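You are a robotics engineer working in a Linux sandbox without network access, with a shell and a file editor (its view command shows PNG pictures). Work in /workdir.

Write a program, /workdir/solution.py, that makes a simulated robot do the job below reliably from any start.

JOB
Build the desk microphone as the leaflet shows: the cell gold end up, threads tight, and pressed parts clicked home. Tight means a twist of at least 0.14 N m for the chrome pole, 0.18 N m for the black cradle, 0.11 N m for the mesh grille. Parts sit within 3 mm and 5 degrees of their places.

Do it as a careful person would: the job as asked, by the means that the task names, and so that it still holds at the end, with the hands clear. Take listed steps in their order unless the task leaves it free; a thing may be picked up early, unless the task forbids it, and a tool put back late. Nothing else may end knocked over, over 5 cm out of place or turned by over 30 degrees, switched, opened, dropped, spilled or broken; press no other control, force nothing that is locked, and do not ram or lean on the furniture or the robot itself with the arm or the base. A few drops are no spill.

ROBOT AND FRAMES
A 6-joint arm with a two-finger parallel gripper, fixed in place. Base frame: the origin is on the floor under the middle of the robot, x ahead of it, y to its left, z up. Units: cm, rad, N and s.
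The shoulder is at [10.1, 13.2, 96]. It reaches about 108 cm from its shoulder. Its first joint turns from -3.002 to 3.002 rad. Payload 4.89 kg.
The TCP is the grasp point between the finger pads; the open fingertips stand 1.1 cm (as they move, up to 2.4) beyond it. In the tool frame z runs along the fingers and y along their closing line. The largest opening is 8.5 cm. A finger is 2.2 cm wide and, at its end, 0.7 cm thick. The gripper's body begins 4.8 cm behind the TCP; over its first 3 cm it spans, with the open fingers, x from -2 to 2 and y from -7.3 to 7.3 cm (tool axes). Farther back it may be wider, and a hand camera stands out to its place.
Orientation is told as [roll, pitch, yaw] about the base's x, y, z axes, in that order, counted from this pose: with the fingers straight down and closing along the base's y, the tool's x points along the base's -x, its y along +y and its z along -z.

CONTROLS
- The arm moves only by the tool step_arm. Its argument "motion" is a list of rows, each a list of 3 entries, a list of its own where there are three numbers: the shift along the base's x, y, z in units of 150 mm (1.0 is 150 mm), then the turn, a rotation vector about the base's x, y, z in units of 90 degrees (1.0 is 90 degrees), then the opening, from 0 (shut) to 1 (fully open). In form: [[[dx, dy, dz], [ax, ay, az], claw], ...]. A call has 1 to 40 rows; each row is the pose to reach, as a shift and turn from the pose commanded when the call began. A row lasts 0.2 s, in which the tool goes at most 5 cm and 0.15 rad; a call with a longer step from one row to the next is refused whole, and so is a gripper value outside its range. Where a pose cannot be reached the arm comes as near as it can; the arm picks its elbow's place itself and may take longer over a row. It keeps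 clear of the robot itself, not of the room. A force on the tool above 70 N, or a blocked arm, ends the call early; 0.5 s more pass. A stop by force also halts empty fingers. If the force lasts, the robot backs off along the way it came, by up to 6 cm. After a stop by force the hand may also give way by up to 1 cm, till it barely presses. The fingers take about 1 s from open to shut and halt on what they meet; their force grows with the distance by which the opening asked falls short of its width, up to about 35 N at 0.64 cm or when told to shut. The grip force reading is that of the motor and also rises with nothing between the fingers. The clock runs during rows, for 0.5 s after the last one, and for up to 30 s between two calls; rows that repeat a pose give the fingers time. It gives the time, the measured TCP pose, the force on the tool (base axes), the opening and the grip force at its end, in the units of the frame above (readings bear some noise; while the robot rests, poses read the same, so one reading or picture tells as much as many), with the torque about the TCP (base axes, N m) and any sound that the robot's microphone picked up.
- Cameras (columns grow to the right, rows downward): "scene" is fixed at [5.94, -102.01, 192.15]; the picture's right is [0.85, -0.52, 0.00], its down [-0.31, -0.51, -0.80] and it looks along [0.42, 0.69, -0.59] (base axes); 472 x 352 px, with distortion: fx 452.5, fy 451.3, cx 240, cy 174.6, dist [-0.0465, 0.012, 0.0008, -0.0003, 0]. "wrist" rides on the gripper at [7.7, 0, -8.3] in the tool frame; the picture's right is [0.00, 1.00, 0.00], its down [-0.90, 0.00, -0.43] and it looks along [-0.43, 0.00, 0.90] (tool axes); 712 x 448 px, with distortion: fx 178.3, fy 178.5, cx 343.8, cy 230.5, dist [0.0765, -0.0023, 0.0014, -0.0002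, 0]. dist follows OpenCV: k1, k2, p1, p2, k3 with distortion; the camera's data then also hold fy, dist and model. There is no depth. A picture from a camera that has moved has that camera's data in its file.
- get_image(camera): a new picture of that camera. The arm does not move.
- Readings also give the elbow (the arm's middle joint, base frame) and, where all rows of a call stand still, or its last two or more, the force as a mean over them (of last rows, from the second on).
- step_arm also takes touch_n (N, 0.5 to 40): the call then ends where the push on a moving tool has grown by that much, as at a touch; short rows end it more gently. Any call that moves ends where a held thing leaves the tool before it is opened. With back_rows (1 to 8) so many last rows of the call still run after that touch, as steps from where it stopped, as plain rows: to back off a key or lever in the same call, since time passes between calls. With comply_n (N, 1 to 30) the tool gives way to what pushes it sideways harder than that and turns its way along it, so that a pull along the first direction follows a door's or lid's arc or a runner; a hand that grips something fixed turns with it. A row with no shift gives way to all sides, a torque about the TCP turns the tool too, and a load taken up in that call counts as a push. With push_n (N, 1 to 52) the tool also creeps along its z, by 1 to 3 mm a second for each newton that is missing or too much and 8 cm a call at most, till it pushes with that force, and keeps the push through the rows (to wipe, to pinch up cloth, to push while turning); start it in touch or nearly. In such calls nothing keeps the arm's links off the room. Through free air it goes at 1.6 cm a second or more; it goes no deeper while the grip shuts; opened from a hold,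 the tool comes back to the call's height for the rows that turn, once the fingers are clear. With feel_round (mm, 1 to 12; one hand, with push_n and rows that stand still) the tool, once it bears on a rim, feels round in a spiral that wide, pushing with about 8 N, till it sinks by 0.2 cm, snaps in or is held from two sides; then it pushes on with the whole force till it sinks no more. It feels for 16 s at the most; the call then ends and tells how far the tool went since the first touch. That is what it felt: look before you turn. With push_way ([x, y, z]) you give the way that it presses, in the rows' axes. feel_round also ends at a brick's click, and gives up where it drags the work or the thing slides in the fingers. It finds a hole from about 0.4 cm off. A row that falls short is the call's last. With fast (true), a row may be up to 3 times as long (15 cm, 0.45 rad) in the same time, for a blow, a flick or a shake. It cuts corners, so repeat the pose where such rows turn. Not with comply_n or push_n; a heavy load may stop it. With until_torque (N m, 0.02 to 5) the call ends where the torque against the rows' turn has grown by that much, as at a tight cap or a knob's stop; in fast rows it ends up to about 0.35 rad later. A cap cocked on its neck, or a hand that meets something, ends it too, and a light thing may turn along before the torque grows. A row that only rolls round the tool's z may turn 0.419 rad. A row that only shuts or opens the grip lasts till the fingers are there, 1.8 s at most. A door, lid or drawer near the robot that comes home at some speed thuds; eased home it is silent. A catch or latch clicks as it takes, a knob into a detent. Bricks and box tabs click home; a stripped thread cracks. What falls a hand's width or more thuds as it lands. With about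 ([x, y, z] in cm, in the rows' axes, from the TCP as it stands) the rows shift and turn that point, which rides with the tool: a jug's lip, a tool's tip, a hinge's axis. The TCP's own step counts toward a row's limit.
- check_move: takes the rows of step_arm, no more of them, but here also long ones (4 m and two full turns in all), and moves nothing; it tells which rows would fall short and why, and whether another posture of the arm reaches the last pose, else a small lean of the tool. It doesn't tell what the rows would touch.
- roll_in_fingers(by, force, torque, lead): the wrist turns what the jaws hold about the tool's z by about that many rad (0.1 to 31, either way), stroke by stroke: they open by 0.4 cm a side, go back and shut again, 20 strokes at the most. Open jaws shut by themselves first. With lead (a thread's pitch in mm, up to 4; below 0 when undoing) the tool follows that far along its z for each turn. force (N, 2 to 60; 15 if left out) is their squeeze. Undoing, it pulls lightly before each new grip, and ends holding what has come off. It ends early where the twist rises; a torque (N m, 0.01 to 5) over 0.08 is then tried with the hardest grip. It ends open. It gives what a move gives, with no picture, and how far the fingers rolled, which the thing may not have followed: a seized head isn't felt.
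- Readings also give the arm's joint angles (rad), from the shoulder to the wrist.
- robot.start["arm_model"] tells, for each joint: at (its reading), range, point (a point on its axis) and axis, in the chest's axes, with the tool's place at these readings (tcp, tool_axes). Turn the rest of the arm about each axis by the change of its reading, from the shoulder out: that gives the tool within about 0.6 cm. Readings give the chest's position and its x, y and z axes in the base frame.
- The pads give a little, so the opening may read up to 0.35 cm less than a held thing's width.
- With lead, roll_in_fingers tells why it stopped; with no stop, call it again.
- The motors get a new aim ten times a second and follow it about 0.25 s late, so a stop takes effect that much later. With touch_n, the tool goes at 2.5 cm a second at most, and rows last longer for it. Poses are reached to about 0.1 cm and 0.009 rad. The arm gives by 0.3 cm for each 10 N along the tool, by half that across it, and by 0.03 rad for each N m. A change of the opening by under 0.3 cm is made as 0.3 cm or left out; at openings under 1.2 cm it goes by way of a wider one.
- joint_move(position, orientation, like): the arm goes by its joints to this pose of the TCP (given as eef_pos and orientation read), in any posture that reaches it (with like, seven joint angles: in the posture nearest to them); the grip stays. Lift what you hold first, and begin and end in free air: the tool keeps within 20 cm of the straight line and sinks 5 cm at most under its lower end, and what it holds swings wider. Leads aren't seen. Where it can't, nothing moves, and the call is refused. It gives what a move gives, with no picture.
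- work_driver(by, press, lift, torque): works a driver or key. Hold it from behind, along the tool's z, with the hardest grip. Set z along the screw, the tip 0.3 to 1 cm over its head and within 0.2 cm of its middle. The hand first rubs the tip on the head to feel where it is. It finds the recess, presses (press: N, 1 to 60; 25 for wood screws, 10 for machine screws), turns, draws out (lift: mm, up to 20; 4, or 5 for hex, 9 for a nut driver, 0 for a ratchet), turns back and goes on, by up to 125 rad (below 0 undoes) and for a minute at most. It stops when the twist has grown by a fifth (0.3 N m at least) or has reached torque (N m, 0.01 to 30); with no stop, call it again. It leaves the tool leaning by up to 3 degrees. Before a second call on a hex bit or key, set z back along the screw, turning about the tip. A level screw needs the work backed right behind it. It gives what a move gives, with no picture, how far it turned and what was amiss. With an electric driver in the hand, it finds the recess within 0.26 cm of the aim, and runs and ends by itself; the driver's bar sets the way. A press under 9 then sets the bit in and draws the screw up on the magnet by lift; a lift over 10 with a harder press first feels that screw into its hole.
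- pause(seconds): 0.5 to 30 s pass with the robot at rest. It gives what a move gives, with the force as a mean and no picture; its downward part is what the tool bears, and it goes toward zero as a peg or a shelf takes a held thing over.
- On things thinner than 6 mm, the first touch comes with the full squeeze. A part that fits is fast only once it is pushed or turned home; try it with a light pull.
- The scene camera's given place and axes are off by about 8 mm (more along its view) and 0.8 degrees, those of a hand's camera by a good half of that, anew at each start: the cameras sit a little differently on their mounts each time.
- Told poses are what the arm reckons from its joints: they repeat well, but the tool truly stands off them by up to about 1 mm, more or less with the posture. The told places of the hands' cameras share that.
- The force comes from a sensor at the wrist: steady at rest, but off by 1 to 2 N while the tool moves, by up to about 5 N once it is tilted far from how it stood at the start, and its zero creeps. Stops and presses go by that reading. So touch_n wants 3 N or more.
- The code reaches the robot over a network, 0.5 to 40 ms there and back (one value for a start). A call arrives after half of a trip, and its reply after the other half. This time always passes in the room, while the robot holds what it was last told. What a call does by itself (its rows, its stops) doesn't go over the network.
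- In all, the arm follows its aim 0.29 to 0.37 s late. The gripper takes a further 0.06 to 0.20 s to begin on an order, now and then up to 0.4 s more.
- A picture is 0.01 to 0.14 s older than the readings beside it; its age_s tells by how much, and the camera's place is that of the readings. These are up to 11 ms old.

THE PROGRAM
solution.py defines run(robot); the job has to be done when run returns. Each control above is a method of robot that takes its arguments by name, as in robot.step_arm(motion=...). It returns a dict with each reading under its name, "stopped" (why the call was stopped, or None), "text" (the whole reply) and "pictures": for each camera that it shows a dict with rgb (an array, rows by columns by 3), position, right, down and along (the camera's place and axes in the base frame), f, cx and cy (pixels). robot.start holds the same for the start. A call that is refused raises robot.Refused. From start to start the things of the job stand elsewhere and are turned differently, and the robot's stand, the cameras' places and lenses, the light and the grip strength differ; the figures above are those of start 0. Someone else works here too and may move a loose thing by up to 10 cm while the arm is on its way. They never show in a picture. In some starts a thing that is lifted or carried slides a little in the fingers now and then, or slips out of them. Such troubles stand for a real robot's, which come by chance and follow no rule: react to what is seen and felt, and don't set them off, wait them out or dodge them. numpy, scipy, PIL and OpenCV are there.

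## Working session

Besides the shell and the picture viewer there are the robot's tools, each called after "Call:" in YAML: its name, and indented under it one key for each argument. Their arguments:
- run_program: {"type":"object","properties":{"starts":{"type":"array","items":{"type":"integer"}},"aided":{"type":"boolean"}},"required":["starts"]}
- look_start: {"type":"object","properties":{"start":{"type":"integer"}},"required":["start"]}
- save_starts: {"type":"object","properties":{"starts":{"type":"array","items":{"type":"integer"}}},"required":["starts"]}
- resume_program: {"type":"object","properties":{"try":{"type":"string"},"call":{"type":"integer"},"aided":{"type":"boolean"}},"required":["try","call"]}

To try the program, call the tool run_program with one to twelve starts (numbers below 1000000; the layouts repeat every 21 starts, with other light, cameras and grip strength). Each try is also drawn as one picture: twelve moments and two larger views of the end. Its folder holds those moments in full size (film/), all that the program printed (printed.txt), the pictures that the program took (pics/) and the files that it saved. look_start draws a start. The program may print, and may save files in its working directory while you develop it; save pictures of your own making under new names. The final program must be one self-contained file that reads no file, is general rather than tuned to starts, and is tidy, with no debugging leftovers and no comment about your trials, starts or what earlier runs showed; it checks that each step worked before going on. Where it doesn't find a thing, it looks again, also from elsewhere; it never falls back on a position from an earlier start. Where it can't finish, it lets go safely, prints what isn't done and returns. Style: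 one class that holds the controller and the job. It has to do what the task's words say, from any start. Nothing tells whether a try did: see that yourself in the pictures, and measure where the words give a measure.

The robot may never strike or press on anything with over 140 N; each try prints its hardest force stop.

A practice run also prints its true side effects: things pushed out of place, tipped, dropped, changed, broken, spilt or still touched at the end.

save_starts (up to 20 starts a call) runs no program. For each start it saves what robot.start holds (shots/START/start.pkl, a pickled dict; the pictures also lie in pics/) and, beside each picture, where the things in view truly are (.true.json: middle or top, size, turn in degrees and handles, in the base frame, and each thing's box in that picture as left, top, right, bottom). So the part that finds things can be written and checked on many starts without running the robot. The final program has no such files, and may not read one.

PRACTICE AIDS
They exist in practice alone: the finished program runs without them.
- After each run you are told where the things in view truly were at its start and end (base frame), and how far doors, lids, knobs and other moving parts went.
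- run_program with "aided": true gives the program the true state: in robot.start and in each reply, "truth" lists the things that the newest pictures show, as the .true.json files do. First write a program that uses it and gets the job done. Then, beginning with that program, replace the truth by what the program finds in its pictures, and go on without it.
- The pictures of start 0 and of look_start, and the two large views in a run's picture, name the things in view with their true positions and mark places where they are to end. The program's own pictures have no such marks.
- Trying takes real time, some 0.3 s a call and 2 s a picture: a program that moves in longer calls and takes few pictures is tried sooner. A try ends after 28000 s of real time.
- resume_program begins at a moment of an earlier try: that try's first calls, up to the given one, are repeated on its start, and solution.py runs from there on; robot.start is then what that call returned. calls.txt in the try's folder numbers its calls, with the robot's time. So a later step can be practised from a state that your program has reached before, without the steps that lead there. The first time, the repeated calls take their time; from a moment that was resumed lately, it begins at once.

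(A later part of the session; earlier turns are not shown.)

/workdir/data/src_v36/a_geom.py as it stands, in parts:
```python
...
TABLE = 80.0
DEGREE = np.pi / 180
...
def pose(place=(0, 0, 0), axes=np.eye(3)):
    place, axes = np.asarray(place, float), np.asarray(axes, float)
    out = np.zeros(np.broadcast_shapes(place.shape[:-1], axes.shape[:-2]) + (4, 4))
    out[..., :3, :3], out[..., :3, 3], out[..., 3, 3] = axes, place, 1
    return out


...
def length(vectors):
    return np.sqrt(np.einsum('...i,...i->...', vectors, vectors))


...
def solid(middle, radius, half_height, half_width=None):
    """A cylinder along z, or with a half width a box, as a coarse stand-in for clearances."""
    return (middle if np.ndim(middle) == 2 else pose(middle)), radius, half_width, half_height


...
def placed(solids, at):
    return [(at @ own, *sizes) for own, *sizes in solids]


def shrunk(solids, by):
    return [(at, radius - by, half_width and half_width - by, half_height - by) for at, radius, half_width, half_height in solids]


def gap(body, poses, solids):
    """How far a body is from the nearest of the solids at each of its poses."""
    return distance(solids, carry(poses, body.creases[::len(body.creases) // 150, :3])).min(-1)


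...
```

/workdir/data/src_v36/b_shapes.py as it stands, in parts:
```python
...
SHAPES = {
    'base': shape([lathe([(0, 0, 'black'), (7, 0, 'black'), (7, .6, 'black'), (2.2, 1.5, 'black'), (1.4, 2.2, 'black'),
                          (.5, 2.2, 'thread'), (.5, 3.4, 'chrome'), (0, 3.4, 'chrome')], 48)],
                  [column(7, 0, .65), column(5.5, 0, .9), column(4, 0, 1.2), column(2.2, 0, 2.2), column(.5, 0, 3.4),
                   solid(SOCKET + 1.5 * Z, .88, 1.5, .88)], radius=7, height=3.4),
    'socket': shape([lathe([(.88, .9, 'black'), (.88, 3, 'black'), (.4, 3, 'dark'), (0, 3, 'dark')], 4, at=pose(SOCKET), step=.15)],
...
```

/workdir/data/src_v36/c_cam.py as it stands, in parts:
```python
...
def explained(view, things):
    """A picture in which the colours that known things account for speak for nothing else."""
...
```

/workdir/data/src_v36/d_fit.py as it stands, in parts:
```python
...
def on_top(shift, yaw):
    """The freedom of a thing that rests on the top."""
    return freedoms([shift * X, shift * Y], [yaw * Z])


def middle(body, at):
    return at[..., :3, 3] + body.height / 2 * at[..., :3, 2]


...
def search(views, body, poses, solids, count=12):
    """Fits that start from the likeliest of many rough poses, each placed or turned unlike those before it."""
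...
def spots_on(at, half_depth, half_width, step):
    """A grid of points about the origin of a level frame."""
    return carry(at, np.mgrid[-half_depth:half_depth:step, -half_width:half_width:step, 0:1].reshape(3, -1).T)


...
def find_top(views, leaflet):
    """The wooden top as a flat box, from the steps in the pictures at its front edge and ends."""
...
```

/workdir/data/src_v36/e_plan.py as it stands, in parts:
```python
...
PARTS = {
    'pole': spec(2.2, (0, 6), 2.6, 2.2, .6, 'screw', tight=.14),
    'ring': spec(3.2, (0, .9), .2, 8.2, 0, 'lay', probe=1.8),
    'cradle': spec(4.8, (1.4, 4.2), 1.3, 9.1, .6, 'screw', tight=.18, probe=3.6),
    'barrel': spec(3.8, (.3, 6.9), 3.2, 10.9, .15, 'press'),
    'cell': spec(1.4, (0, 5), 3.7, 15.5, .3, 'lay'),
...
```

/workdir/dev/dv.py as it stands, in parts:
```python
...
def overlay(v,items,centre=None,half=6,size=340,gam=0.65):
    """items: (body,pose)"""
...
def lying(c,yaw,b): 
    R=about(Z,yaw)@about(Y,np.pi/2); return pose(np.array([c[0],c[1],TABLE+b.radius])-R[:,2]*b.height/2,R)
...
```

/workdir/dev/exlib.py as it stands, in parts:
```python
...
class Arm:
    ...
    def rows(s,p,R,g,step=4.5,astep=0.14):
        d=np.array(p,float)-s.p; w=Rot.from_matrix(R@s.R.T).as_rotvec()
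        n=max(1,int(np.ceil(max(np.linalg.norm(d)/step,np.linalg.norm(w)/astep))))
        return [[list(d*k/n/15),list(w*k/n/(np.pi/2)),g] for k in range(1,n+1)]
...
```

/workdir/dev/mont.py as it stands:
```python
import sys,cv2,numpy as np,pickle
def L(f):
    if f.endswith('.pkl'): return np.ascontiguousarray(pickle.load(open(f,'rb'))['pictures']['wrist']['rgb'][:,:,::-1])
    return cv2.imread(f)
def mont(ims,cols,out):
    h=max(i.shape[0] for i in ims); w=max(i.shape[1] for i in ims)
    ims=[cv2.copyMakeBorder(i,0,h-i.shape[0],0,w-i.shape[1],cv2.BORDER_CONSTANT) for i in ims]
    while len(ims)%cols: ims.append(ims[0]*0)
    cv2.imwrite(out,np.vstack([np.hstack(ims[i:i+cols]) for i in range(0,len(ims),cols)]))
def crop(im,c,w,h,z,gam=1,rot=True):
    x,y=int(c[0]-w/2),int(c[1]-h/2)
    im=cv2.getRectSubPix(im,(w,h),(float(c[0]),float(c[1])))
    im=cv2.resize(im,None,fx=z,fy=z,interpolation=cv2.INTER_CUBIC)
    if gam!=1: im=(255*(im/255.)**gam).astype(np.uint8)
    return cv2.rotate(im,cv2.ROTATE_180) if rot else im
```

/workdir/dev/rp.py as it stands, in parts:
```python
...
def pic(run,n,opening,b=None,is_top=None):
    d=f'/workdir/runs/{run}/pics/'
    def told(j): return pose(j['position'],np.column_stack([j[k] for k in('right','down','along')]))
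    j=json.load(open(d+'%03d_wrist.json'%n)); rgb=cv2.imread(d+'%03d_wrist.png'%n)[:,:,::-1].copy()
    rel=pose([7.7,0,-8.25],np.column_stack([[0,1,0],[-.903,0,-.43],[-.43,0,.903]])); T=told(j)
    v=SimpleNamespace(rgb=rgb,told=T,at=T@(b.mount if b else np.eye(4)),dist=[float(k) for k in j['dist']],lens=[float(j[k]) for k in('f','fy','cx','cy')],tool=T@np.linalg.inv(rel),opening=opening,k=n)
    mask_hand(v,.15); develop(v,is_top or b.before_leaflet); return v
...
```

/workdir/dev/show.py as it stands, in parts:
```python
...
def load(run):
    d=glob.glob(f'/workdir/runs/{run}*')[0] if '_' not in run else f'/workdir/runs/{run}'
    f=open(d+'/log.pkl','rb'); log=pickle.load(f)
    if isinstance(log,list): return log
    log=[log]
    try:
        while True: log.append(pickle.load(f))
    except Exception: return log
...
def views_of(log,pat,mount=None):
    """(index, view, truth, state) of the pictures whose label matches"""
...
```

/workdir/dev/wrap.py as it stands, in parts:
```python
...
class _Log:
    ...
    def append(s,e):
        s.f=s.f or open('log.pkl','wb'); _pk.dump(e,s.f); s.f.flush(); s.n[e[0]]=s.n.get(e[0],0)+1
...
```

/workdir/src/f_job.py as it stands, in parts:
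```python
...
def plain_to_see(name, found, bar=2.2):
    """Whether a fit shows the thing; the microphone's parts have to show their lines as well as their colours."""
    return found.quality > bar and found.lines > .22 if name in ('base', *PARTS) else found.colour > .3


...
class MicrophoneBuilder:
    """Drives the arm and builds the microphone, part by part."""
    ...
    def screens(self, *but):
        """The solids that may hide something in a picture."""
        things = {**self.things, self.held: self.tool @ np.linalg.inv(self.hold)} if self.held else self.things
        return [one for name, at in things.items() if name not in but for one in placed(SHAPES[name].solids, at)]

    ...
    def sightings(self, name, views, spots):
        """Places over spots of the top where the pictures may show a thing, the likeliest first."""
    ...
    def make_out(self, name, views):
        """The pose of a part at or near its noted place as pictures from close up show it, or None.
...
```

```bash
cd /workdir/dev; cat > t65.py <<'E'
from rp import *
import dv
b=MicrophoneBuilder(SimpleNamespace(start={})); b.things,b.mount,b.top,b.walls=pickle.load(open('../data/s139.pkl','rb'))
run='037_start139'; _f=dv.fit; L=[]
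def f(views,body,at,*a,**k):
    r=_f(views,body,at,*a,**k)
    if sys._getframe(1).f_code.co_name!='search': L.append(r); print('  ',middle(body,r.at),r.at[:3,2],'sc %.0f q %.2f c %.2f l %.2f a %.0f'%(r.score,r.quality,r.colour,r.lines,r.area))
    return r
dv.fit=f; rows=[]
b.things['pole']=pose([84.5,29.3,80])
for ns in ((109,112,114),(118,120,122)):
    V=[pic(run,n,6,b) for n in ns]; at=b.make_out('pole',V); print('->',at is not None and middle(SHAPES['pole'],at))
    rows.append(np.hstack([overlay(v,[(SHAPES['pole'],a)],half=8,size=250) for a in (b.things['pole'],at) for v in V]))
    b.things['pole']=at
del b.things['pole']
V=[pic(run,n,8.5,b) for n in (137,139,141,143,145,148,150,152)]
at, depth, width, _ = b.top
for a in b.sightings('pole',V,spots_on(at,depth,width-5,.6)): f(V,SHAPES['pole'],a,on_top(.3,.05),b.screens())
cv2.imwrite('/tmp/a.png',np.vstack(rows))
E
OMP_NUM_THREADS=1 python t65.py
```

```text
   [84.37 29.35 83.95] [0. 0. 1.] sc 5521 q 5.14 c 1.97 l 0.40 a 1127
   [84.37 29.35 83.95] [0. 0. 1.] sc 5518 q 5.14 c 1.96 l 0.40 a 1127
   [90.14 40.71 81.09] [-0.19 -0.98  0.  ] sc 5942 q 3.88 c 1.92 l 0.24 a 1912
   [90.53 40.62 80.63] [-0.11 -0.99 -0.06] sc 5180 q 5.43 c 2.26 l 0.40 a 1424
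   [90.67 40.76 80.47] [-0.1  -0.99 -0.09] sc 5695 q 5.19 c 2.17 l 0.38 a 1690
-> [90.14 40.71 81.09]
   [89.85 41.49 81.09] [-0.25 -0.97  0.  ] sc 8703 q 4.69 c 2.23 l 0.31 a 2802
   [79.65 32.64 83.95] [0. 0. 1.] sc 19173 q 4.29 c 1.61 l 0.33 a 7963
   [89.85 41.49 81.09] [-0.25 -0.97  0.  ] sc 8686 q 4.73 c 2.23 l 0.31 a 2788
   [90.87 41.91 80.83] [-0.62 -0.52  0.58] sc 6173 q 5.11 c 2.56 l 0.32 a 1664
   [80.88 33.72 82.42] [-0.26  0.58  0.77] sc 7036 q 4.26 c 2.29 l 0.25 a 2253
   [90.88 41.86 80.79] [-0.62 -0.51  0.59] sc 5892 q 5.06 c 2.56 l 0.31 a 1584
   [90.85 41.93 80.92] [-0.62 -0.5   0.61] sc 5870 q 5.15 c 2.48 l 0.33 a 1562
   [80.1  34.46 81.62] [0.13 0.34 0.93] sc 3662 q 5.37 c 2.68 l 0.34 a 803
   [90.9  41.94 80.9 ] [-0.62 -0.5   0.61] sc 5779 q 5.17 c 2.45 l 0.34 a 1542
-> [89.85 41.49 81.09]
   [84.38 29.25 83.95] [0. 0. 1.] sc 4635 q 5.35 c 2.05 l 0.41 a 480
   [90.61 41.78 81.09] [-0.05  1.    0.  ] sc 5031 q 5.55 c 1.84 l 0.46 a 1047
   [ 76.18 -24.43  83.95] [0. 0. 1.] sc 3245 q 3.81 c 0.42 l 0.42 a 231
   [105.    -9.56  83.95] [0. 0. 1.] sc 2905 q 4.16 c 0.86 l 0.41 a 183
   [105.36 -17.17  83.95] [0. 0. 1.] sc 3393 q 3.22 c 0.64 l 0.32 a 179
   [104.49 -29.93  83.95] [0. 0. 1.] sc 2631 q 2.66 c 1.00 l 0.21 a 159
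   [104.13 -37.41  83.95] [0. 0. 1.] sc 1978 q 2.83 c 1.02 l 0.23 a 88
   [82.42 50.38 81.09] [-0.37 -0.93  0.  ] sc 2054 q 1.62 c -0.48 l 0.26 a 1077
```

View /tmp/a.png

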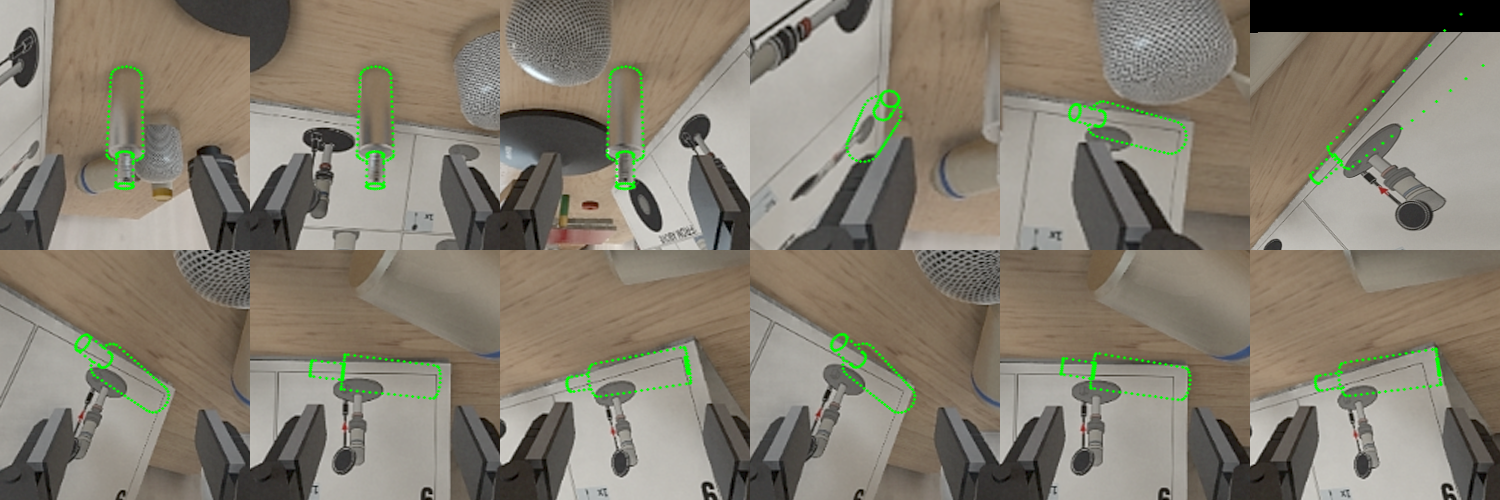

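```bash
cd /workdir/dev; cat mkbench.py bench.py; ls ../data/bench | wc -l; ls ../data/bench | tr '\n' ' '; du -sh ../data/bench; df -h /workdir | tail -1
```

```text
from show import *
os.makedirs('../data/bench',exist_ok=True)
for d in sorted(sum((glob.glob(f'/workdir/runs/{r}_*') for r in sys.argv[1:]),[])):
    
    if not os.path.exists(d+'/log.pkl'): continue
    log=load(os.path.basename(d)); last=None; cur=None; k=0; first=[]; top=None
    def keep(o,st): return dict(pic=o['pictures']['wrist'],tool=tool_of(last),opening=last['opening'],mount=st['mount'])
    for n,kw,o,w,st in log:
        if n in('get_image','step_arm'): k+=1
        if n in('step_arm','start'): last=o
        if n=='setback' and 'slipped' in o['text']: cur=dict(name=re.search(r'the (\w+) has',o['text'])[1],tour=[],close=[],T={},k=k)
        if cur and n in('get_image','step_arm'): cur['T'].update(truth_of(o))
        if cur and n=='get_image' and 'tour' in w and len(cur['tour'])<8: cur['tour'].append(keep(o,st)); cur['things']=dict(st['things'])
        if cur and n=='get_image' and 'inspect' in w and cur['name'] in cur['T'] and length(middle(SHAPES[cur['name']],st['things'][cur['name']])-cur['T'][cur['name']]['centre'])<9:
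            cur['close'].append(keep(o,st)); cur['guess']=dict(st['things'])
        if cur and len(cur['tour'])==8 and (len(cur['close'])==3 or n=='setback' and 'slipped' not in o['text'] and 'not on the base' not in o['text'] or 'tighten' in w):
            t=cur['T'].get(cur['name'])
            if t and 79<t['centre'][2]<88: pickle.dump(cur,open(f"../data/bench/{os.path.basename(d)}_{cur['k']}_{cur['name']}.pkl",'wb'))
            cur=None
"""bench.py half [regex]: finding fallen parts in logged pictures"""
from show import *
def mkviews(L,leaf):
    out=[]; inv=np.linalg.inv(leaf)
    for e in L:
        v=rawview(e['pic'],np.zeros(6)); v.at=v.told@e['mount']; v.tool=e['tool']; v.opening=e['opening']; mask_hand(v,.1)
        develop(v,lambda p:(lambda q:(q[:,0]>-29)&(q[:,0]<-10)&(np.abs(q[:,1])<45))(carry(inv,p))); out.append(v)
    return out
def case(f):
    c=pickle.load(open(f,'rb')); b=MicrophoneBuilder(SimpleNamespace(start={})); nm=c['name']; b.things={n:a for n,a in c['things'].items() if n!=nm}
    V=mkviews(c['tour'],b.things['leaflet']); at,depth,width,_=b.top=find_top(V,b.things['leaflet'])
    b.walls=[solid(at @ pose((depth + 20) * X), 20, 200, 200)] + [solid(at @ pose(side * (width + 19) * Y), 200, 200, 20) for side in (-1, 1)]
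    return c,b,nm,V,c['T'][nm]
def off(nm,at,t):
    tl=np.arccos(at[2,2].clip(-1,1))/DEGREE; d=abs(tl-t['tilt'])
    return '%.0fmm/%.0f'%(10*length(middle(SHAPES[nm],at)-t['centre']),min(d,abs(180-tl-t['tilt'])) if nm=='ring' else d)
if __name__=='__main__':
    for f in [f for f in sorted(glob.glob('../data/bench/*')) if re.search((sys.argv+['.'])[2],f)][int(sys.argv[1])::2]:
        c,b,nm,V,t=case(f); t0=time.time(); b.locate(nm,V); P=([b.things[nm]]+b.leads[nm]) if nm in b.things else []
        s=' '.join(off(nm,a,t) for a in P)
        if len(c['close'])==3:
            b.things=dict(c['guess']); a=b.make_out(nm,mkviews(c['close'],b.things['leaflet'])); s+=' | close '+('None' if a is None else off(nm,a,t))
        print(os.path.basename(f)[:-4],'tilt',t['tilt'],s,'%.0fs'%(time.time()-t0),flush=True)
55
030_start60_297_barrel.pkl 030_start61_33_pole.pkl 030_start62_153_ring.pkl 030_start63_34_pole.pkl 030_start74_606_shield.pkl 031_start60_360_barrel.pkl 031_start62_192_ring.pkl 031_start62_556_grille.pkl 031_start74_527_grille.pkl 031_start74_690_shield.pkl 032_start75_666_shield.pkl 032_start76_104_pole.pkl 032_start76_370_cradle.pkl 032_start77_649_shield.pkl 032_start78_242_ring.pkl 032_start79_61_pole.pkl 032_start79_654_shield.pkl 032_start80_243_ring.pkl 032_start80_331_cradle.pkl 032_start80_607_capsule.pkl 032_start80_65_pole.pkl 032_start80_863_shield.pkl 032_start81_373_barrel.pkl 032_start81_519_cell.pkl 032_start82_82_pole.pkl 032_start83_63_pole.pkl 032_start83_718_shield.pkl 032_start89_272_cradle.pkl 032_start89_422_barrel.pkl 032_start91_270_cradle.pkl 032_start91_431_barrel.pkl 032_start91_661_grille.pkl 032_start91_698_grille.pkl 032_start95_380_barrel.pkl 032_start95_497_cell.pkl 032_start95_589_capsule.pkl 033_start107_451_cell.pkl 034_start108_193_ring.pkl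 034_start108_406_barrel.pkl 034_start108_644_grille.pkl 034_start110_285_cradle.pkl 034_start110_453_barrel.pkl 034_start114_518_capsule.pkl 034_start114_555_capsule.pkl 034_start115_262_cradle.pkl 034_start115_615_grille.pkl 034_start115_816_shield.pkl 034_start116_584_grille.pkl 034_start116_750_shield.pkl 034_start117_558_grille.pkl 034_start117_61_pole.pkl 034_start118_199_ring.pkl 034_start118_698_shield.pkl 035_start121_725_shield.pkl 035_start129_59_pole.pkl 532M	../data/bench
/dev/vda        252G   19G   63G  24% /
```

```bash
cd /workdir/dev; cat > t66.py <<'E'
"""all close-up cases of logged runs: candidates with plain and explained measures"""
from show import *
import dv
_f=dv.fit; L=[]
def f(views,body,at,freedom,*a,**k):
    r=_f(views,body,at,freedom,*a,**k)
    if sys._getframe(1).f_code.co_name!='search': L.append((len(freedom),r))
    return r
dv.fit=f
def measure(b,nm,V,t):
    L.clear(); body=SHAPES[nm]; noted=b.things[nm]; b.make_out(nm,V)
    E=[explained(v,{o:a for o,a in b.things.items() if o!=nm}) for v in V]
    behind = shrunk(placed(SHAPES['leaflet'].bulk, b.things['leaflet']), 1)
    filled = b.screens(nm, 'leaflet') + behind + [solid((TABLE - 9.3) * Z, 300, 9)]
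    n=sum(k==6 for k,_ in L)//2; C=[(1,r) for k,r in L if k==3 and nm!='shield']+[(.85,r) for k,r in L if k==6][n:]
    return dict(name=nm,noted=noted,truth=t,C=[dict(share=s,r=r,e=_f(E,body,r.at,on_top(0,0),b.screens(nm),rounds=0),gap=gap(body,r.at,filled)) for s,r in C])
if __name__=='__main__':
  os.makedirs('../data/mo',exist_ok=True)
  for d in [d for d in sorted(glob.glob('/workdir/runs/03[3-6]_*')) if os.path.exists(d+'/log.pkl')][int(sys.argv[1])::2]:
    run=os.path.basename(d); log=load(run); out=[]
    tour=views_of(log,'tour')[:8]; b=MicrophoneBuilder(SimpleNamespace(start={})); V=views_of(log,'inspect')
    at,depth,width,_=b.top=find_top(tour,V[0].st['things']['leaflet'])
    b.walls=[solid(at @ pose((depth + 20) * X), 20, 200, 200)] + [solid(at @ pose(side * (width + 19) * Y), 200, 200, 20) for side in (-1, 1)]
    groups={}
    for v in V:
        nm=re.search(r'assemble\((\w+)\)',v.label)[1]; groups.setdefault((nm,v.st['things'][nm].tobytes()),[]).append(v)
    for (nm,_),G in groups.items():
        G=G[:3]; T={}; [T.update(v.truth) for v in G]; b.things=dict(G[-1].st['things'])
        m=measure(b,nm,G,T.get(nm)); m['id']='%s:%d'%(run,G[0].k); out.append(m)
    pickle.dump(out,open(f'../data/mo/{run}.pkl','wb')); print(run,len(out),flush=True); del log,V,tour,groups
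E
export OMP_NUM_THREADS=1; (nohup python t66.py 0 > /tmp/m0.txt 2>&1 &); (nohup python t66.py 1 > /tmp/m1.txt 2>&1 &); sleep 300; cat /tmp/m0.txt /tmp/m1.txt; free -m
```

```text
033_start100 11
033_start102 14
033_start104 13
033_start106 13
033_start96 11
033_start98 2
033_start101 12
033_start103 13
033_start105 11
033_start107 15
033_start97 12
033_start99 14
034_start110 15
               total        used        free      shared  buff/cache   available
Mem:            3987        2780         465          13         992        1206
Swap:              0           0           0
```

```bash
sleep 560; cat /tmp/m0.txt /tmp/m1.txt | wc -l; pgrep -f t66 | wc -l; tail -3 /tmp/m0.txt /tmp/m1.txt
```

```text
33
2tail: option used in invalid context -- 3
```

```bash
sleep 150; cd /workdir/dev; pgrep -f t66 | wc -l; cat > t67.py <<'E'
from show import *
M=[m for f in sorted(glob.glob('../data/mo/*.pkl')) for m in pickle.load(open(f,'rb'))]
def err(m,c):
    t=m['truth']; nm=m['name']
    if t is None: return 99
    tl=np.arccos(c['r'].at[2,2].clip(-1,1))/DEGREE; d=abs(tl-t['tilt']); d=min(d,abs(180-tl-t['tilt'])) if nm=='ring' else d
    return length(middle(SHAPES[nm],c['r'].at)-t['centre'])+(d>15)
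def ok(m): return [c for c in m['C'] if plain_to_see(m['name'],c['r'],3) and c['gap']>-.4]
if __name__=='__main__':
    print(len(M))
    for nm in PARTS:
        T=[];F=[]
        for m in M:
            if m['name']!=nm: continue
            C=ok(m); good=[c for c in C if err(m,c)<.6]; bad=[c for c in C if err(m,c)>4]
            g=max(good,key=lambda c:c['r'].score*c['share'],default=None)
            if g: T.append([g['r'].colour,g['r'].lines,g['r'].quality,g['e'].colour,g['e'].quality])
            for c in bad: F.append([c['r'].colour,c['r'].lines,c['r'].quality,c['e'].colour,c['e'].quality]); print('   false',m['id'],nm,c['share'],np.array(F[-1]),'sc %.0f esc %.0f a %.0f'%(c['r'].score,c['e'].score,c['r'].area),'| true',g and (np.array(T[-1]),'sc %.0f esc %.0f a %.0f'%(g['r'].score,g['e'].score,g['r'].area)))
            if not good: print('   nogood',m['id'],nm,m['truth'] and np.round(length(middle(SHAPES[nm],m['noted'])-m['truth']['centre']),1),[round(err(m,c),1) for c in C])
        print(nm,len(T),'min',np.min(T,0),'p5',np.percentile(T,5,0),'med',np.median(T,0))
E
OMP_NUM_THREADS=1 python t67.py
```

```text
0
564
   false 033_start100:64 pole 1 [1.17 0.24 3.08 1.17 3.  ] sc 2447 esc 2270 a 506 | true (array([2.33, 0.43, 5.81, 2.33, 5.81]), 'sc 9263 esc 9237 a 2527')
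   false 033_start100:64 pole 0.85 [1.34 0.37 4.28 1.32 4.25] sc 2493 esc 2499 a 626 | true (array([2.33, 0.43, 5.81, 2.33, 5.81]), 'sc 9263 esc 9237 a 2527')
   false 033_start101:65 pole 1 [1.24 0.26 3.35 0.49 2.53] sc 3087 esc 2534 a 638 | true (array([2.  , 0.39, 5.12, 1.82, 4.93]), 'sc 5762 esc 5501 a 1190')
   false 033_start101:65 pole 0.85 [1.32 0.28 3.56 0.67 2.9 ] sc 3408 esc 2947 a 653 | true (array([2.  , 0.39, 5.12, 1.82, 4.93]), 'sc 5762 esc 5501 a 1190')
   false 033_start102:82 pole 1 [1.77 0.25 3.74 1.77 3.74] sc 2736 esc 2743 a 671 | true (array([1.93, 0.4 , 5.17, 0.44, 3.67]), 'sc 5966 esc 4126 a 1232')
   false 033_start103:63 pole 1 [1.2  0.27 3.33 1.2  3.25] sc 2356 esc 2254 a 279 | true (array([1.9 , 0.45, 5.48, 1.42, 5.  ]), 'sc 5944 esc 5396 a 1146')
   false 033_start104:67 pole 1 [1.35 0.27 3.55 1.32 3.5 ] sc 2276 esc 2247 a 708 | true (array([2.22, 0.34, 4.92, 1.89, 4.58]), 'sc 5486 esc 5104 a 1150')
   false 033_start105:46 pole 1 [2.41 0.25 4.42 2.36 4.34] sc 1493 esc 1441 a 199 | true (array([2.3 , 0.41, 5.56, 2.29, 5.55]), 'sc 9944 esc 9936 a 2855')
   false 033_start105:46 pole 0.85 [2.17 0.26 4.23 1.58 3.64] sc 1534 esc 1396 a 238 | true (array([2.3 , 0.41, 5.56, 2.29, 5.55]), 'sc 9944 esc 9936 a 2855')
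   false 033_start99:44 pole 1 [1.83 0.25 3.82 1.52 3.34] sc 1611 esc 1368 a 237 | true (array([1.81, 0.4 , 5.  , 1.83, 5.01]), 'sc 7377 esc 7315 a 2437')
   false 033_start99:44 pole 0.85 [1.92 0.29 4.24 1.63 3.95] sc 1993 esc 1908 a 345 | true (array([1.81, 0.4 , 5.  , 1.83, 5.01]), 'sc 7377 esc 7315 a 2437')
   false 033_start99:62 pole 1 [1.49 0.33 4.17 1.47 3.97] sc 3868 esc 3496 a 453 | true (array([2.12, 0.44, 5.67, 2.15, 5.7 ]), 'sc 8316 esc 8326 a 2359')
   false 033_start99:62 pole 0.85 [1.88 0.34 4.62 1.66 4.42] sc 9349 esc 8880 a 2274 | true (array([2.12, 0.44, 5.67, 2.15, 5.7 ]), 'sc 8316 esc 8326 a 2359')
   false 034_start108:46 pole 1 [1.3  0.23 3.12 1.05 2.87] sc 3957 esc 3519 a 1688 | true (array([1.95, 0.43, 5.42, 1.95, 5.43]), 'sc 7210 esc 7177 a 2065')
   false 034_start110:87 pole 1 [0.61 0.31 3.07 0.42 2.85] sc 2968 esc 2864 a 626 | true (array([1.91, 0.45, 5.53, 1.43, 5.  ]), 'sc 4906 esc 4425 a 881')
   false 034_start110:87 pole 0.85 [1.4  0.23 3.26 1.29 3.15] sc 3302 esc 3231 a 801 | true (array([1.91, 0.45, 5.53, 1.43, 5.  ]), 'sc 4906 esc 4425 a 881')
   false 034_start116:84 pole 1 [ 0.85  0.28  3.11 -0.69  1.41] sc 4449 esc 388 a 2578 | true (array([1.88, 0.42, 5.22, 0.18, 3.52]), 'sc 5851 esc 3820 a 1196')
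   false 035_start120:43 pole 1 [1.58 0.31 4.05 1.16 3.64] sc 2537 esc 2144 a 762 | true (array([2.38, 0.37, 5.37, 2.35, 5.34]), 'sc 8478 esc 8338 a 2405')
   false 035_start120:61 pole 1 [1.14 0.25 3.1  1.   2.84] sc 3278 esc 3110 a 453 | true (array([2.11, 0.41, 5.4 , 2.07, 5.36]), 'sc 7722 esc 7596 a 2189')
   false 035_start120:81 pole 1 [1.24 0.25 3.21 1.2  3.17] sc 3272 esc 3216 a 984 | true (array([1.97, 0.45, 5.54, 1.4 , 4.97]), 'sc 5985 esc 5336 a 1131')
   false 035_start121:64 pole 0.85 [1.72 0.37 4.7  1.62 4.6 ] sc 2413 esc 2335 a 484 | true (array([2.23, 0.44, 5.72, 2.16, 5.65]), 'sc 9180 esc 8978 a 2573')
   false 035_start121:84 pole 1 [1.89 0.24 3.81 1.6  3.52] sc 2310 esc 2168 a 442 | true (array([2.1 , 0.43, 5.51, 0.96, 4.38]), 'sc 6078 esc 4792 a 1139')
   false 035_start123:42 pole 1 [1.52 0.36 4.44 0.37 3.25] sc 1551 esc 1286 a 265 | true (array([2.36, 0.4 , 5.57, 2.3 , 5.52]), 'sc 10580 esc 10206 a 3045')
   false 035_start123:42 pole 0.85 [ 1.16  0.33  3.82 -0.77  1.99] sc 2415 esc 158 a 1183 | true (array([2.36, 0.4 , 5.57, 2.3 , 5.52]), 'sc 10580 esc 10206 a 3045')
   false 035_start124:62 pole 1 [2.08 0.34 4.79 0.17 2.88] sc 2345 esc 1420 a 483 | true (array([2.04, 0.46, 5.73, 1.42, 5.08]), 'sc 6313 esc 5538 a 1155')
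   false 035_start124:62 pole 0.85 [ 1.08  0.34  3.81 -0.14  2.65] sc 1624 esc 1116 a 417 | true (array([2.04, 0.46, 5.73, 1.42, 5.08]), 'sc 6313 esc 5538 a 1155')
   false 035_start125:45 pole 1 [2.91 0.25 4.89 2.89 4.77] sc 1517 esc 1430 a 65 | true (array([2.21, 0.43, 5.65, 2.2 , 5.64]), 'sc 9113 esc 9152 a 2556')
   false 035_start125:67 pole 1 [1.89 0.22 3.68 1.56 3.33] sc 2784 esc 2559 a 608 | true (array([2.27, 0.38, 5.29, 1.86, 4.82]), 'sc 5858 esc 5331 a 1165')
   false 035_start125:67 pole 0.85 [2.   0.27 4.19 1.42 3.63] sc 3296 esc 2827 a 725 | true (array([2.27, 0.38, 5.29, 1.86, 4.82]), 'sc 5858 esc 5331 a 1165')
   false 035_start127:45 pole 1 [1.33 0.25 3.3  1.28 3.11] sc 5723 esc 5376 a 1131 | true (array([2.44, 0.41, 5.76, 2.44, 5.76]), 'sc 9806 esc 9807 a 2657')
   false 035_start128:45 pole 1 [1.48 0.28 3.69 1.33 3.49] sc 1764 esc 1685 a 247 | true (array([1.97, 0.36, 4.87, 1.93, 4.82]), 'sc 6913 esc 6808 a 2119')
   false 035_start128:45 pole 0.85 [1.54 0.31 4.06 1.08 3.45] sc 3640 esc 2948 a 1278 | true (array([1.97, 0.36, 4.87, 1.93, 4.82]), 'sc 6913 esc 6808 a 2119')
   false 036_start130:43 pole 0.85 [2.8  0.44 6.32 0.73 4.02] sc 11752 esc 5520 a 3066 | true (array([1.92, 0.43, 5.38, 1.5 , 4.96]), 'sc 8260 esc 7237 a 2470')
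   false 036_start130:83 pole 1 [2.35 0.24 4.29 0.28 2.13] sc 13082 esc 4365 a 4102 | true (array([2.31, 0.4 , 5.54, 1.84, 5.07]), 'sc 9569 esc 8195 a 2688')
   false 036_start130:90 pole 1 [2.32 0.25 4.29 0.15 2.11] sc 8777 esc 2466 a 2904 | true (array([2.24, 0.44, 5.8 , 2.22, 5.77]), 'sc 15352 esc 15239 a 4004')
   false 036_start130:90 pole 1 [2.22 0.27 4.36 0.17 2.32] sc 8474 esc 2796 a 2775 | true (array([2.24, 0.44, 5.8 , 2.22, 5.77]), 'sc 15352 esc 15239 a 4004')
   false 036_start131:64 pole 0.85 [1.9  0.26 3.98 1.85 3.84] sc 4592 esc 4657 a 1340 | true (array([2.16, 0.47, 5.89, 2.17, 5.91]), 'sc 5232 esc 5253 a 874')
   false 036_start132:44 pole 1 [1.52 0.22 3.29 1.47 3.29] sc 4288 esc 4279 a 1865 | true (array([2.19, 0.43, 5.62, 2.19, 5.62]), 'sc 9280 esc 9228 a 2641')
   false 036_start132:44 pole 0.85 [1.43 0.24 3.34 1.21 3.13] sc 7394 esc 6663 a 3806 | true (array([2.19, 0.43, 5.62, 2.19, 5.62]), 'sc 9280 esc 9228 a 2641')
   false 036_start133:64 pole 1 [0.84 0.28 3.07 0.58 2.8 ] sc 3468 esc 3076 a 664 | true (array([2.03, 0.44, 5.52, 2.03, 5.51]), 'sc 8937 esc 8871 a 2656')
   false 036_start133:85 pole 1 [0.88 0.33 3.48 0.87 3.5 ] sc 4428 esc 4484 a 1318 | true (array([2.05, 0.41, 5.34, 1.43, 4.73]), 'sc 5935 esc 5224 a 1153')
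   false 036_start135:42 pole 1 [1.45 0.24 3.36 1.46 3.11] sc 2172 esc 2443 a 518 | true (array([2.28, 0.43, 5.75, 2.27, 5.74]), 'sc 9088 esc 9109 a 2462')
   false 036_start135:66 pole 1 [1.84 0.28 4.06 1.82 3.76] sc 1651 esc 1381 a 169 | true (array([1.66, 0.42, 5.03, 1.19, 4.51]), 'sc 5549 esc 4948 a 1162')
   false 036_start136:43 pole 1 [2.3  0.23 4.11 2.28 4.03] sc 2875 esc 2838 a 562 | true (array([1.95, 0.41, 5.24, 1.91, 5.2 ]), 'sc 6836 esc 6743 a 2067')
   false 036_start136:43 pole 0.85 [1.3  0.22 3.07 0.13 1.79] sc 4399 esc 1705 a 2229 | true (array([1.95, 0.41, 5.24, 1.91, 5.2 ]), 'sc 6836 esc 6743 a 2067')
   false 036_start137:43 pole 1 [1.39 0.25 3.37 1.34 3.21] sc 6053 esc 5665 a 1991 | true (array([2.15, 0.45, 5.77, 2.15, 5.77]), 'sc 7877 esc 7888 a 2157')
   false 036_start137:104 pole 1 [ 1.29  0.28  3.5  -0.56  1.63] sc 4179 esc 934 a 1767 | true (array([1.99, 0.42, 5.35, 0.04, 3.39]), 'sc 5274 esc 3344 a 984')
   false 036_start138:65 pole 1 [1.05 0.28 3.28 0.81 3.03] sc 3995 esc 3816 a 781 | true (array([1.94, 0.45, 5.51, 1.81, 5.39]), 'sc 5920 esc 5780 a 1095')
   false 036_start138:65 pole 0.85 [1.36 0.31 3.85 1.12 3.61] sc 5751 esc 5442 a 1521 | true (array([1.94, 0.45, 5.51, 1.81, 5.39]), 'sc 5920 esc 5780 a 1095')
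   false 036_start138:122 pole 1 [1.45 0.29 3.78 1.34 3.66] sc 3899 esc 3827 a 638 | true (array([1.83, 0.45, 5.42, 1.73, 5.31]), 'sc 5791 esc 5647 a 1086')
   false 036_start138:122 pole 0.85 [1.31 0.31 3.77 0.65 3.01] sc 5392 esc 4551 a 1505 | true (array([1.83, 0.45, 5.42, 1.73, 5.31]), 'sc 5791 esc 5647 a 1086')
pole 99 min [1.34 0.33 4.23 0.04 3.39] p5 [1.76 0.37 4.9  0.43 3.73] med [2.08 0.43 5.54 1.91 5.34]
   false 035_start124:168 ring 0.85 [ 2.09  0.64  7.18 -0.29  4.78] sc 775 esc 500 a 109 | true (array([2.79, 0.6 , 7.59, 2.78, 7.58]), 'sc 7615 esc 7603 a 1973')
ring 67 min [2.11 0.5  6.71 2.11 6.71] p5 [2.31 0.54 6.85 2.26 6.8 ] med [2.66 0.59 7.37 2.66 7.36]
cradle 46 min [1.88 0.41 5.66 1.56 5.2 ] p5 [1.94 0.45 5.95 1.65 5.62] med [2.27 0.52 6.38 2.04 6.22]
barrel 108 min [0.5  0.36 4.13 0.13 3.63] p5 [0.67 0.38 4.23 0.24 3.95] med [1.29 0.44 4.72 1.11 4.51]
   false 034_start115:476 cell 1 [ 0.11  0.39  3.21 -1.25  1.84] sc 1095 esc 631 a 338 | true (array([2.95, 0.63, 8.  , 2.88, 7.92]), 'sc 5249 esc 5118 a 1031')
   false 034_start115:476 cell 0.85 [ 0.42  0.47  4.19 -1.32  2.45] sc 1444 esc 924 a 290 | true (array([2.95, 0.63, 8.  , 2.88, 7.92]), 'sc 5249 esc 5118 a 1031')
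   nogood 036_start134:514 cell 101.5 []
   nogood 036_start134:544 cell 94.1 []
   nogood 036_start134:554 cell 97.6 []
   nogood 036_start134:585 cell 97.9 []
   nogood 036_start134:592 cell 101.0 []
   nogood 036_start134:622 cell 99.4 []
   nogood 036_start134:652 cell 93.3 []
   nogood 036_start134:661 cell 96.5 []
   nogood 036_start134:669 cell 99.3 []
   nogood 036_start134:699 cell 98.1 []
   false 036_start136:421 cell 1 [-0.02  0.38  3.03 -1.36  1.68] sc 1222 esc 517 a 529 | true (array([2.85, 0.56, 7.31, 2.75, 7.21]), 'sc 4806 esc 4658 a 1009')
cell 58 min [2.4  0.48 6.64 2.06 6.64] p5 [2.47 0.55 7.04 2.13 6.94] med [2.73 0.59 7.46 2.63 7.29]
   false 033_start103:465 capsule 1 [ 1.78  0.36  4.7  -0.3   2.1 ] sc 4688 esc 1150 a 1367 | true (array([1.84, 0.58, 6.46, 1.78, 6.4 ]), 'sc 8097 esc 8010 a 2804')
   false 034_start114:494 capsule 1 [0.55 0.34 3.26 0.57 3.14] sc 1306 esc 1216 a 538 | true (array([1.29, 0.52, 5.44, 1.29, 5.44]), 'sc 6559 esc 6685 a 2904')
   false 035_start124:473 capsule 1 [ 1.62  0.34  4.3  -0.44  2.09] sc 3614 esc 913 a 1214 | true (array([1.91, 0.59, 6.65, 1.8 , 6.5 ]), 'sc 8441 esc 8194 a 2833')
   false 036_start131:566 capsule 1 [ 0.86  0.29  3.21 -0.76  1.58] sc 5124 esc -576 a 3502 | true (array([1.27, 0.57, 5.85, 1.23, 5.81]), 'sc 6951 esc 6741 a 2477')
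   false 036_start131:655 capsule 1 [ 0.91  0.31  3.36 -0.85  1.56] sc 5168 esc -840 a 3431 | true (array([1.28, 0.58, 5.95, 1.25, 5.92]), 'sc 7045 esc 6863 a 2473')
   false 036_start135:498 capsule 1 [0.67 0.37 3.61 0.56 3.49] sc 2559 esc 2441 a 843 | true (array([1.2 , 0.54, 5.5 , 1.14, 5.42]), 'sc 6997 esc 6879 a 3231')
capsule 44 min [0.98 0.5  5.26 0.59 5.1 ] p5 [1.15 0.52 5.45 1.14 5.37] med [1.48 0.58 6.01 1.47 5.99]
grille 81 min [1.57 0.24 4.05 1.07 3.37] p5 [1.66 0.34 4.48 1.37 4.27] med [1.83 0.39 5.   1.72 4.88]
   false 034_start108:848 shield 0.85 [2.9  0.23 4.76 2.98 4.35] sc 1901 esc 1270 a 252 | true None
   nogood 034_start108:848 shield 91.4 [np.float64(96.6)]
   nogood 034_start108:856 shield 101.1 []
   false 034_start108:903 shield 0.85 [2.57 0.28 4.81 0.09 2.22] sc 10682 esc 2359 a 3261 | true None
   nogood 034_start108:903 shield 99.6 [np.float64(110.4)]
   nogood 034_start108:910 shield 102.6 []
   nogood 034_start108:971 shield 99.6 []
   nogood 034_start108:977 shield 110.3 []
   nogood 034_start108:984 shield 102.5 []
   nogood 034_start108:1031 shield 90.9 []
   nogood 034_start108:1039 shield 98.1 []
   nogood 034_start108:1045 shield 110.1 []
   nogood 034_start108:1052 shield 102.8 []
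   nogood 034_start108:1100 shield 101.9 []
   false 034_start108:1188 shield 0.85 [ 1.25  0.25  3.22 -0.75  0.79] sc 9112 esc -2523 a 5620 | true None
   nogood 034_start108:1188 shield 89.7 [np.float64(101.9)]
   nogood 034_start108:1197 shield 98.0 []
   false 034_start108:1204 shield 0.85 [1.46 0.35 4.24 0.74 3.53] sc 5276 esc 4051 a 1686 | true None
   false 034_start108:1204 shield 0.85 [1.07 0.33 3.73 0.53 3.3 ] sc 3954 esc 3546 a 1323 | true None
   false 034_start108:1204 shield 0.85 [1.34 0.4  4.54 0.76 3.9 ] sc 6358 esc 5073 a 2577 | true None
   nogood 034_start108:1204 shield 102.5 [np.float64(110.2), np.float64(110.0), np.float64(110.2)]
   nogood 034_start108:1212 shield 109.2 []
   false 034_start115:955 shield 0.85 [2.04 0.29 4.4  0.52 2.96] sc 20449 esc 8251 a 7788 | true (array([2.79, 0.48, 6.63, 1.13, 5.09]), 'sc 30068 esc 17734 a 7856')
   false 034_start115:968 shield 0.85 [ 1.06  0.25  3.05 -0.71  0.63] sc 2300 esc 166 a 839 | true None
   nogood 034_start115:968 shield 40.0 [np.float64(47.2)]
   false 034_start115:976 shield 0.85 [2.47 0.24 4.36 0.97 2.83] sc 39017 esc 19535 a 13382 | true (array([2.77, 0.5 , 6.77, 1.19, 5.08]), 'sc 57729 esc 32353 a 17032')
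   false 034_start115:1022 shield 0.85 [2.63 0.28 4.9  1.13 3.33] sc 43553 esc 22759 a 14325 | true (array([2.8 , 0.53, 7.04, 1.17, 5.46]), 'sc 63498 esc 34016 a 18783')
   false 034_start115:1022 shield 0.85 [2.63 0.25 4.65 1.32 3.28] sc 42124 esc 25421 a 13988 | true (array([2.8 , 0.53, 7.04, 1.17, 5.46]), 'sc 63498 esc 34016 a 18783')
   false 034_start115:1074 shield 0.85 [1.43 0.36 4.33 0.3  3.09] sc 2903 esc 2093 a 652 | true None
   false 034_start115:1074 shield 0.85 [1.59 0.35 4.37 0.48 3.12] sc 2995 esc 2039 a 746 | true None
   false 034_start115:1074 shield 0.85 [1.62 0.37 4.57 0.19 3.25] sc 3109 esc 2109 a 768 | true None
   nogood 034_start115:1074 shield 22.3 [np.float64(14.2), np.float64(14.4), np.float64(14.6)]
   false 034_start115:1137 shield 0.85 [1.93 0.29 4.22 0.69 3.  ] sc 30330 esc 14962 a 13028 | true (array([2.69, 0.53, 6.91, 1.26, 5.43]), 'sc 46715 esc 28574 a 12926')
   false 034_start115:1144 shield 0.85 [ 1.97  0.29  4.28 -0.66  1.8 ] sc 8795 esc 1037 a 3333 | true None
   false 034_start115:1144 shield 0.85 [ 2.47  0.29  4.76 -0.34  1.92] sc 13222 esc 1477 a 4525 | true None
   nogood 034_start115:1144 shield 26.2 [np.float64(20.5), np.float64(20.9)]
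   nogood 034_start115:1154 shield 19.8 []
   nogood 034_start116:794 shield 11.8 []
   false 034_start118:742 shield 0.85 [2.47 0.33 5.08 2.39 5.04] sc 40359 esc 40612 a 13755 | true (array([2.6 , 0.48, 6.47, 2.58, 6.45]), 'sc 53076 esc 50529 a 16615')
   false 034_start118:742 shield 0.85 [2.41 0.31 4.91 2.28 4.62] sc 38628 esc 37857 a 13549 | true (array([2.6 , 0.48, 6.47, 2.58, 6.45]), 'sc 53076 esc 50529 a 16615')
   false 034_start118:742 shield 0.85 [2.46 0.32 5.03 2.28 4.67] sc 38354 esc 38007 a 13134 | true (array([2.6 , 0.48, 6.47, 2.58, 6.45]), 'sc 53076 esc 50529 a 16615')
   nogood 035_start121:765 shield 14.5 []
   false 035_start121:809 shield 0.85 [2.53 0.28 4.75 2.43 4.54] sc 48795 esc 44898 a 16517 | true None
   false 035_start121:809 shield 0.85 [2.57 0.3  4.96 2.4  4.71] sc 52214 esc 48752 a 17307 | true None
   nogood 035_start121:809 shield 14.4 [np.float64(5.1), np.float64(4.4)]
   nogood 035_start121:854 shield 13.6 []
   nogood 035_start121:899 shield 14.2 []
   false 036_start130:747 shield 0.85 [2.1  0.37 5.08 1.54 4.55] sc 18691 esc 15898 a 6849 | true (array([2.28, 0.55, 6.67, 1.96, 6.27]), 'sc 37212 esc 33168 a 11350')
   false 036_start130:819 shield 0.85 [2.16 0.42 5.54 1.99 5.29] sc 19302 esc 17670 a 6679 | true (array([2.31, 0.5 , 6.33, 2.03, 6.12]), 'sc 36463 esc 32105 a 11224')
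   false 036_start130:819 shield 0.85 [1.53 0.26 3.59 1.05 3.14] sc 8175 esc 5637 a 3590 | true (array([2.31, 0.5 , 6.33, 2.03, 6.12]), 'sc 36463 esc 32105 a 11224')
   false 036_start130:819 shield 0.85 [2.06 0.42 5.45 1.58 5.06] sc 19592 esc 15694 a 7232 | true (array([2.31, 0.5 , 6.33, 2.03, 6.12]), 'sc 36463 esc 32105 a 11224')
   false 036_start133:728 shield 0.85 [2.41 0.27 4.55 2.27 4.27] sc 23688 esc 23457 a 7971 | true (array([2.56, 0.46, 6.22, 2.41, 6.04]), 'sc 43642 esc 38730 a 12336')
   false 036_start133:736 shield 0.85 [2.29 0.29 4.64 2.21 4.43] sc 24998 esc 24846 a 8626 | true (array([2.58, 0.5 , 6.57, 2.45, 6.36]), 'sc 41885 esc 40390 a 11928')
   false 036_start133:736 shield 0.85 [2.31 0.31 4.78 2.02 4.33] sc 25653 esc 23285 a 8825 | true (array([2.58, 0.5 , 6.57, 2.45, 6.36]), 'sc 41885 esc 40390 a 11928')
shield 26 min [2.28 0.35 5.57 1.09 4.35] p5 [2.35 0.37 5.67 1.13 4.66] med [2.76 0.48 6.66 1.45 5.42]
```

```bash
cd /workdir/dev; cat > t68.py <<'E'
from rp import *
import t66
b=MicrophoneBuilder(SimpleNamespace(start={})); b.things,b.mount,b.top,b.walls=pickle.load(open('../data/s139.pkl','rb'))
run='037_start139'; out=[]; t=dict(centre=np.array([84.5,29.3,83.9]),tilt=0)
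for at,ns in ((pose([84.5,29.3,80]),(109,112,114)),(lying([90.3,41.3],-1.7,SHAPES['pole']),(118,120,122)),(lying([90.6,41.7],1.6,SHAPES['pole']),(161,163,166)),(lying([90.6,41.7],1.6,SHAPES['pole']),(243,245,247))):
    b.things['pole']=at; m=t66.measure(b,'pole',[pic(run,n,6,b) for n in ns],t); m['id']='139:%d'%ns[0]; out.append(m)
    for c in m['C']: print(m['id'],middle(SHAPES['pole'],c['r'].at),c['share'],'gap %.1f'%c['gap'],np.array([c['r'].colour,c['r'].lines,c['r'].quality,c['e'].colour,c['e'].quality]),'%.0f %.0f'%(c['r'].score,c['e'].score))
pickle.dump(out,open('../data/mo/139.pkl','wb'))
E
cat > t69.py <<'E'
from t67 import *
F={'score':lambda c:c['r'].score,'esc':lambda c:c['e'].score,'esc*l':lambda c:c['e'].score*c['e'].lines,'esc*l2':lambda c:c['e'].score*c['e'].lines**2,
 'eq*a.2':lambda c:c['e'].quality*c['e'].area**.2,'esc*eq':lambda c:c['e'].score*c['e'].quality,'esc^.5*l':lambda c:max(c['e'].score,1)**.5*c['e'].lines}
for k,f in F.items():
    R=[];bad=[];E=[]
    for m in M:
        C=ok(m); good=[c for c in C if err(m,c)<.6]; far=[c for c in C if err(m,c)>4]
        if not good: continue
        g=lambda c:f(c)*c['share']
        best=max(C,key=g); E.append(err(m,best))
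        if err(m,best)>.6: bad.append('%s %s %.1f'%(m['id'],m['name'],err(m,best)))
        if far: R.append((max(map(g,far))/max(map(g,good)),m['id']))
    print(k,[(round(a,2),b) for a,b in sorted(R)[::-1][:6]],'mean err %.3f'%np.mean(np.minimum(E,1)),bad)
E
export OMP_NUM_THREADS=1; python t68.py; python t69.py
```

```text
139:109 [84.37 29.35 83.95] 1 gap 0.3 [1.97 0.4  5.14 0.59 3.75] 5521 3946
139:109 [84.37 29.35 83.95] 1 gap 0.3 [1.96 0.4  5.14 0.59 3.76] 5518 3952
139:109 [90.14 40.71 81.09] 1 gap -0.1 [ 1.92  0.24  3.88 -0.    2.01] 5942 2347
139:109 [90.67 40.76 80.47] 0.85 gap -0.5 [2.17 0.38 5.19 0.1  3.14] 5695 2275
139:118 [89.84 41.49 81.1 ] 1 gap -0.0 [2.22 0.31 4.68 0.17 2.63] 8724 2944
139:118 [79.64 32.63 83.95] 1 gap -0.8 [ 1.51  0.32  4.05 -0.07  2.69] 17485 6192
139:118 [89.85 41.49 81.09] 1 gap -0.0 [2.23 0.31 4.73 0.17 2.64] 8696 2961
139:118 [90.9  42.02 80.84] 0.85 gap -2.0 [2.38 0.33 5.01 0.18 2.78] 5242 2172
139:118 [80.41 34.4  81.82] 0.85 gap -1.9 [ 2.43  0.26  4.51 -0.39  1.68] 4002 1147
139:118 [90.74 42.17 81.01] 0.85 gap -1.8 [2.45 0.33 5.09 0.22 2.82] 5801 2324
139:161 [89.8  41.67 81.1 ] 1 gap 0.3 [ 2.08  0.22  3.83 -0.01  1.74] 8247 1815
139:161 [90.26 41.62 81.09] 1 gap -0.3 [2.21 0.31 4.73 0.11 2.63] 8611 2828
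139:161 [79.88 32.52 83.95] 1 gap -0.7 [ 1.13  0.3   3.56 -0.21  2.38] 14469 4062
139:161 [91.62 42.89 80.57] 0.85 gap -2.1 [ 1.42  0.32  3.96 -0.34  2.01] 3448 651
139:161 [91.25 41.96 80.86] 0.85 gap -2.1 [2.44 0.32 5.04 0.15 2.6 ] 5384 1853
139:161 [80.08 33.81 82.03] 0.85 gap -1.8 [ 2.69  0.32  5.29 -0.2   2.3 ] 4237 1472
139:243 [90.32 41.59 81.1 ] 1 gap 0.2 [ 2.04  0.24  3.97 -0.1   1.83] 8191 1670
139:243 [80.13 32.52 83.95] 1 gap -0.8 [ 1.06  0.22  2.81 -0.73  1.13] 9813 -1670
139:243 [91.05 43.45 81.09] 1 gap -0.6 [1.98 0.29 4.28 0.13 2.44] 6318 2061
139:243 [92.7  43.36 80.23] 0.85 gap -1.9 [ 1.36  0.31  3.81 -0.46  1.86] 2827 355
139:243 [80.64 33.64 82.08] 0.85 gap -2.0 [ 1.97  0.34  4.73 -0.24  2.57] 6236 2347
139:243 [93.43 44.45 79.37] 0.85 gap -3.1 [1.71 0.29 4.01 0.08 2.34] 2872 980
score [(np.float64(1.37), '036_start130:83'), (np.float64(1.21), '036_start130:43'), (np.float64(1.08), '139:109'), (np.float64(0.96), '033_start99:62'), (np.float64(0.83), '036_start138:65'), (np.float64(0.79), '036_start137:104')] mean err 0.122 ['036_start130:43 pole 12.2', '036_start130:83 pole 10.8', '139:109 pole 14.0']
esc [(np.float64(0.91), '033_start99:62'), (np.float64(0.86), '036_start133:85'), (np.float64(0.8), '036_start138:65'), (np.float64(0.77), '034_start118:742'), (np.float64(0.75), '036_start131:64'), (np.float64(0.72), '036_start137:43')] mean err 0.118 ['034_start116:801 shield 1.0']
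esc*l [(np.float64(0.71), '033_start99:62'), (np.float64(0.68), '036_start133:85'), (np.float64(0.62), '036_start130:43'), (np.float64(0.56), '036_start138:65'), (np.float64(0.5), '034_start118:742'), (np.float64(0.45), '036_start138:122')] mean err 0.117 ['034_start116:801 shield 1.0']
esc*l2 [(np.float64(0.59), '036_start130:43'), (np.float64(0.55), '033_start99:62'), (np.float64(0.55), '036_start133:85'), (np.float64(0.39), '036_start138:65'), (np.float64(0.33), '036_start130:819'), (np.float64(0.33), '034_start118:742')] mean err 0.115 []
eq*a.2 [(np.float64(0.9), '033_start102:82'), (np.float64(0.77), '036_start130:819'), (np.float64(0.76), '036_start133:85'), (np.float64(0.74), '034_start118:742'), (np.float64(0.73), '036_start130:43'), (np.float64(0.69), '033_start104:67')] mean err 0.115 []
esc*eq [(np.float64(0.7), '033_start99:62'), (np.float64(0.68), '033_start102:82'), (np.float64(0.64), '036_start133:85'), (np.float64(0.58), '034_start118:742'), (np.float64(0.54), '036_start138:65'), (np.float64(0.53), '036_start130:43')] mean err 0.117 ['034_start116:801 shield 1.0']
esc^.5*l [(np.float64(0.74), '036_start133:85'), (np.float64(0.71), '036_start130:43'), (np.float64(0.68), '033_start99:62'), (np.float64(0.58), '036_start130:819'), (np.float64(0.57), '036_start138:65'), (np.float64(0.57), '034_start118:742')] mean err 0.115 []
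```

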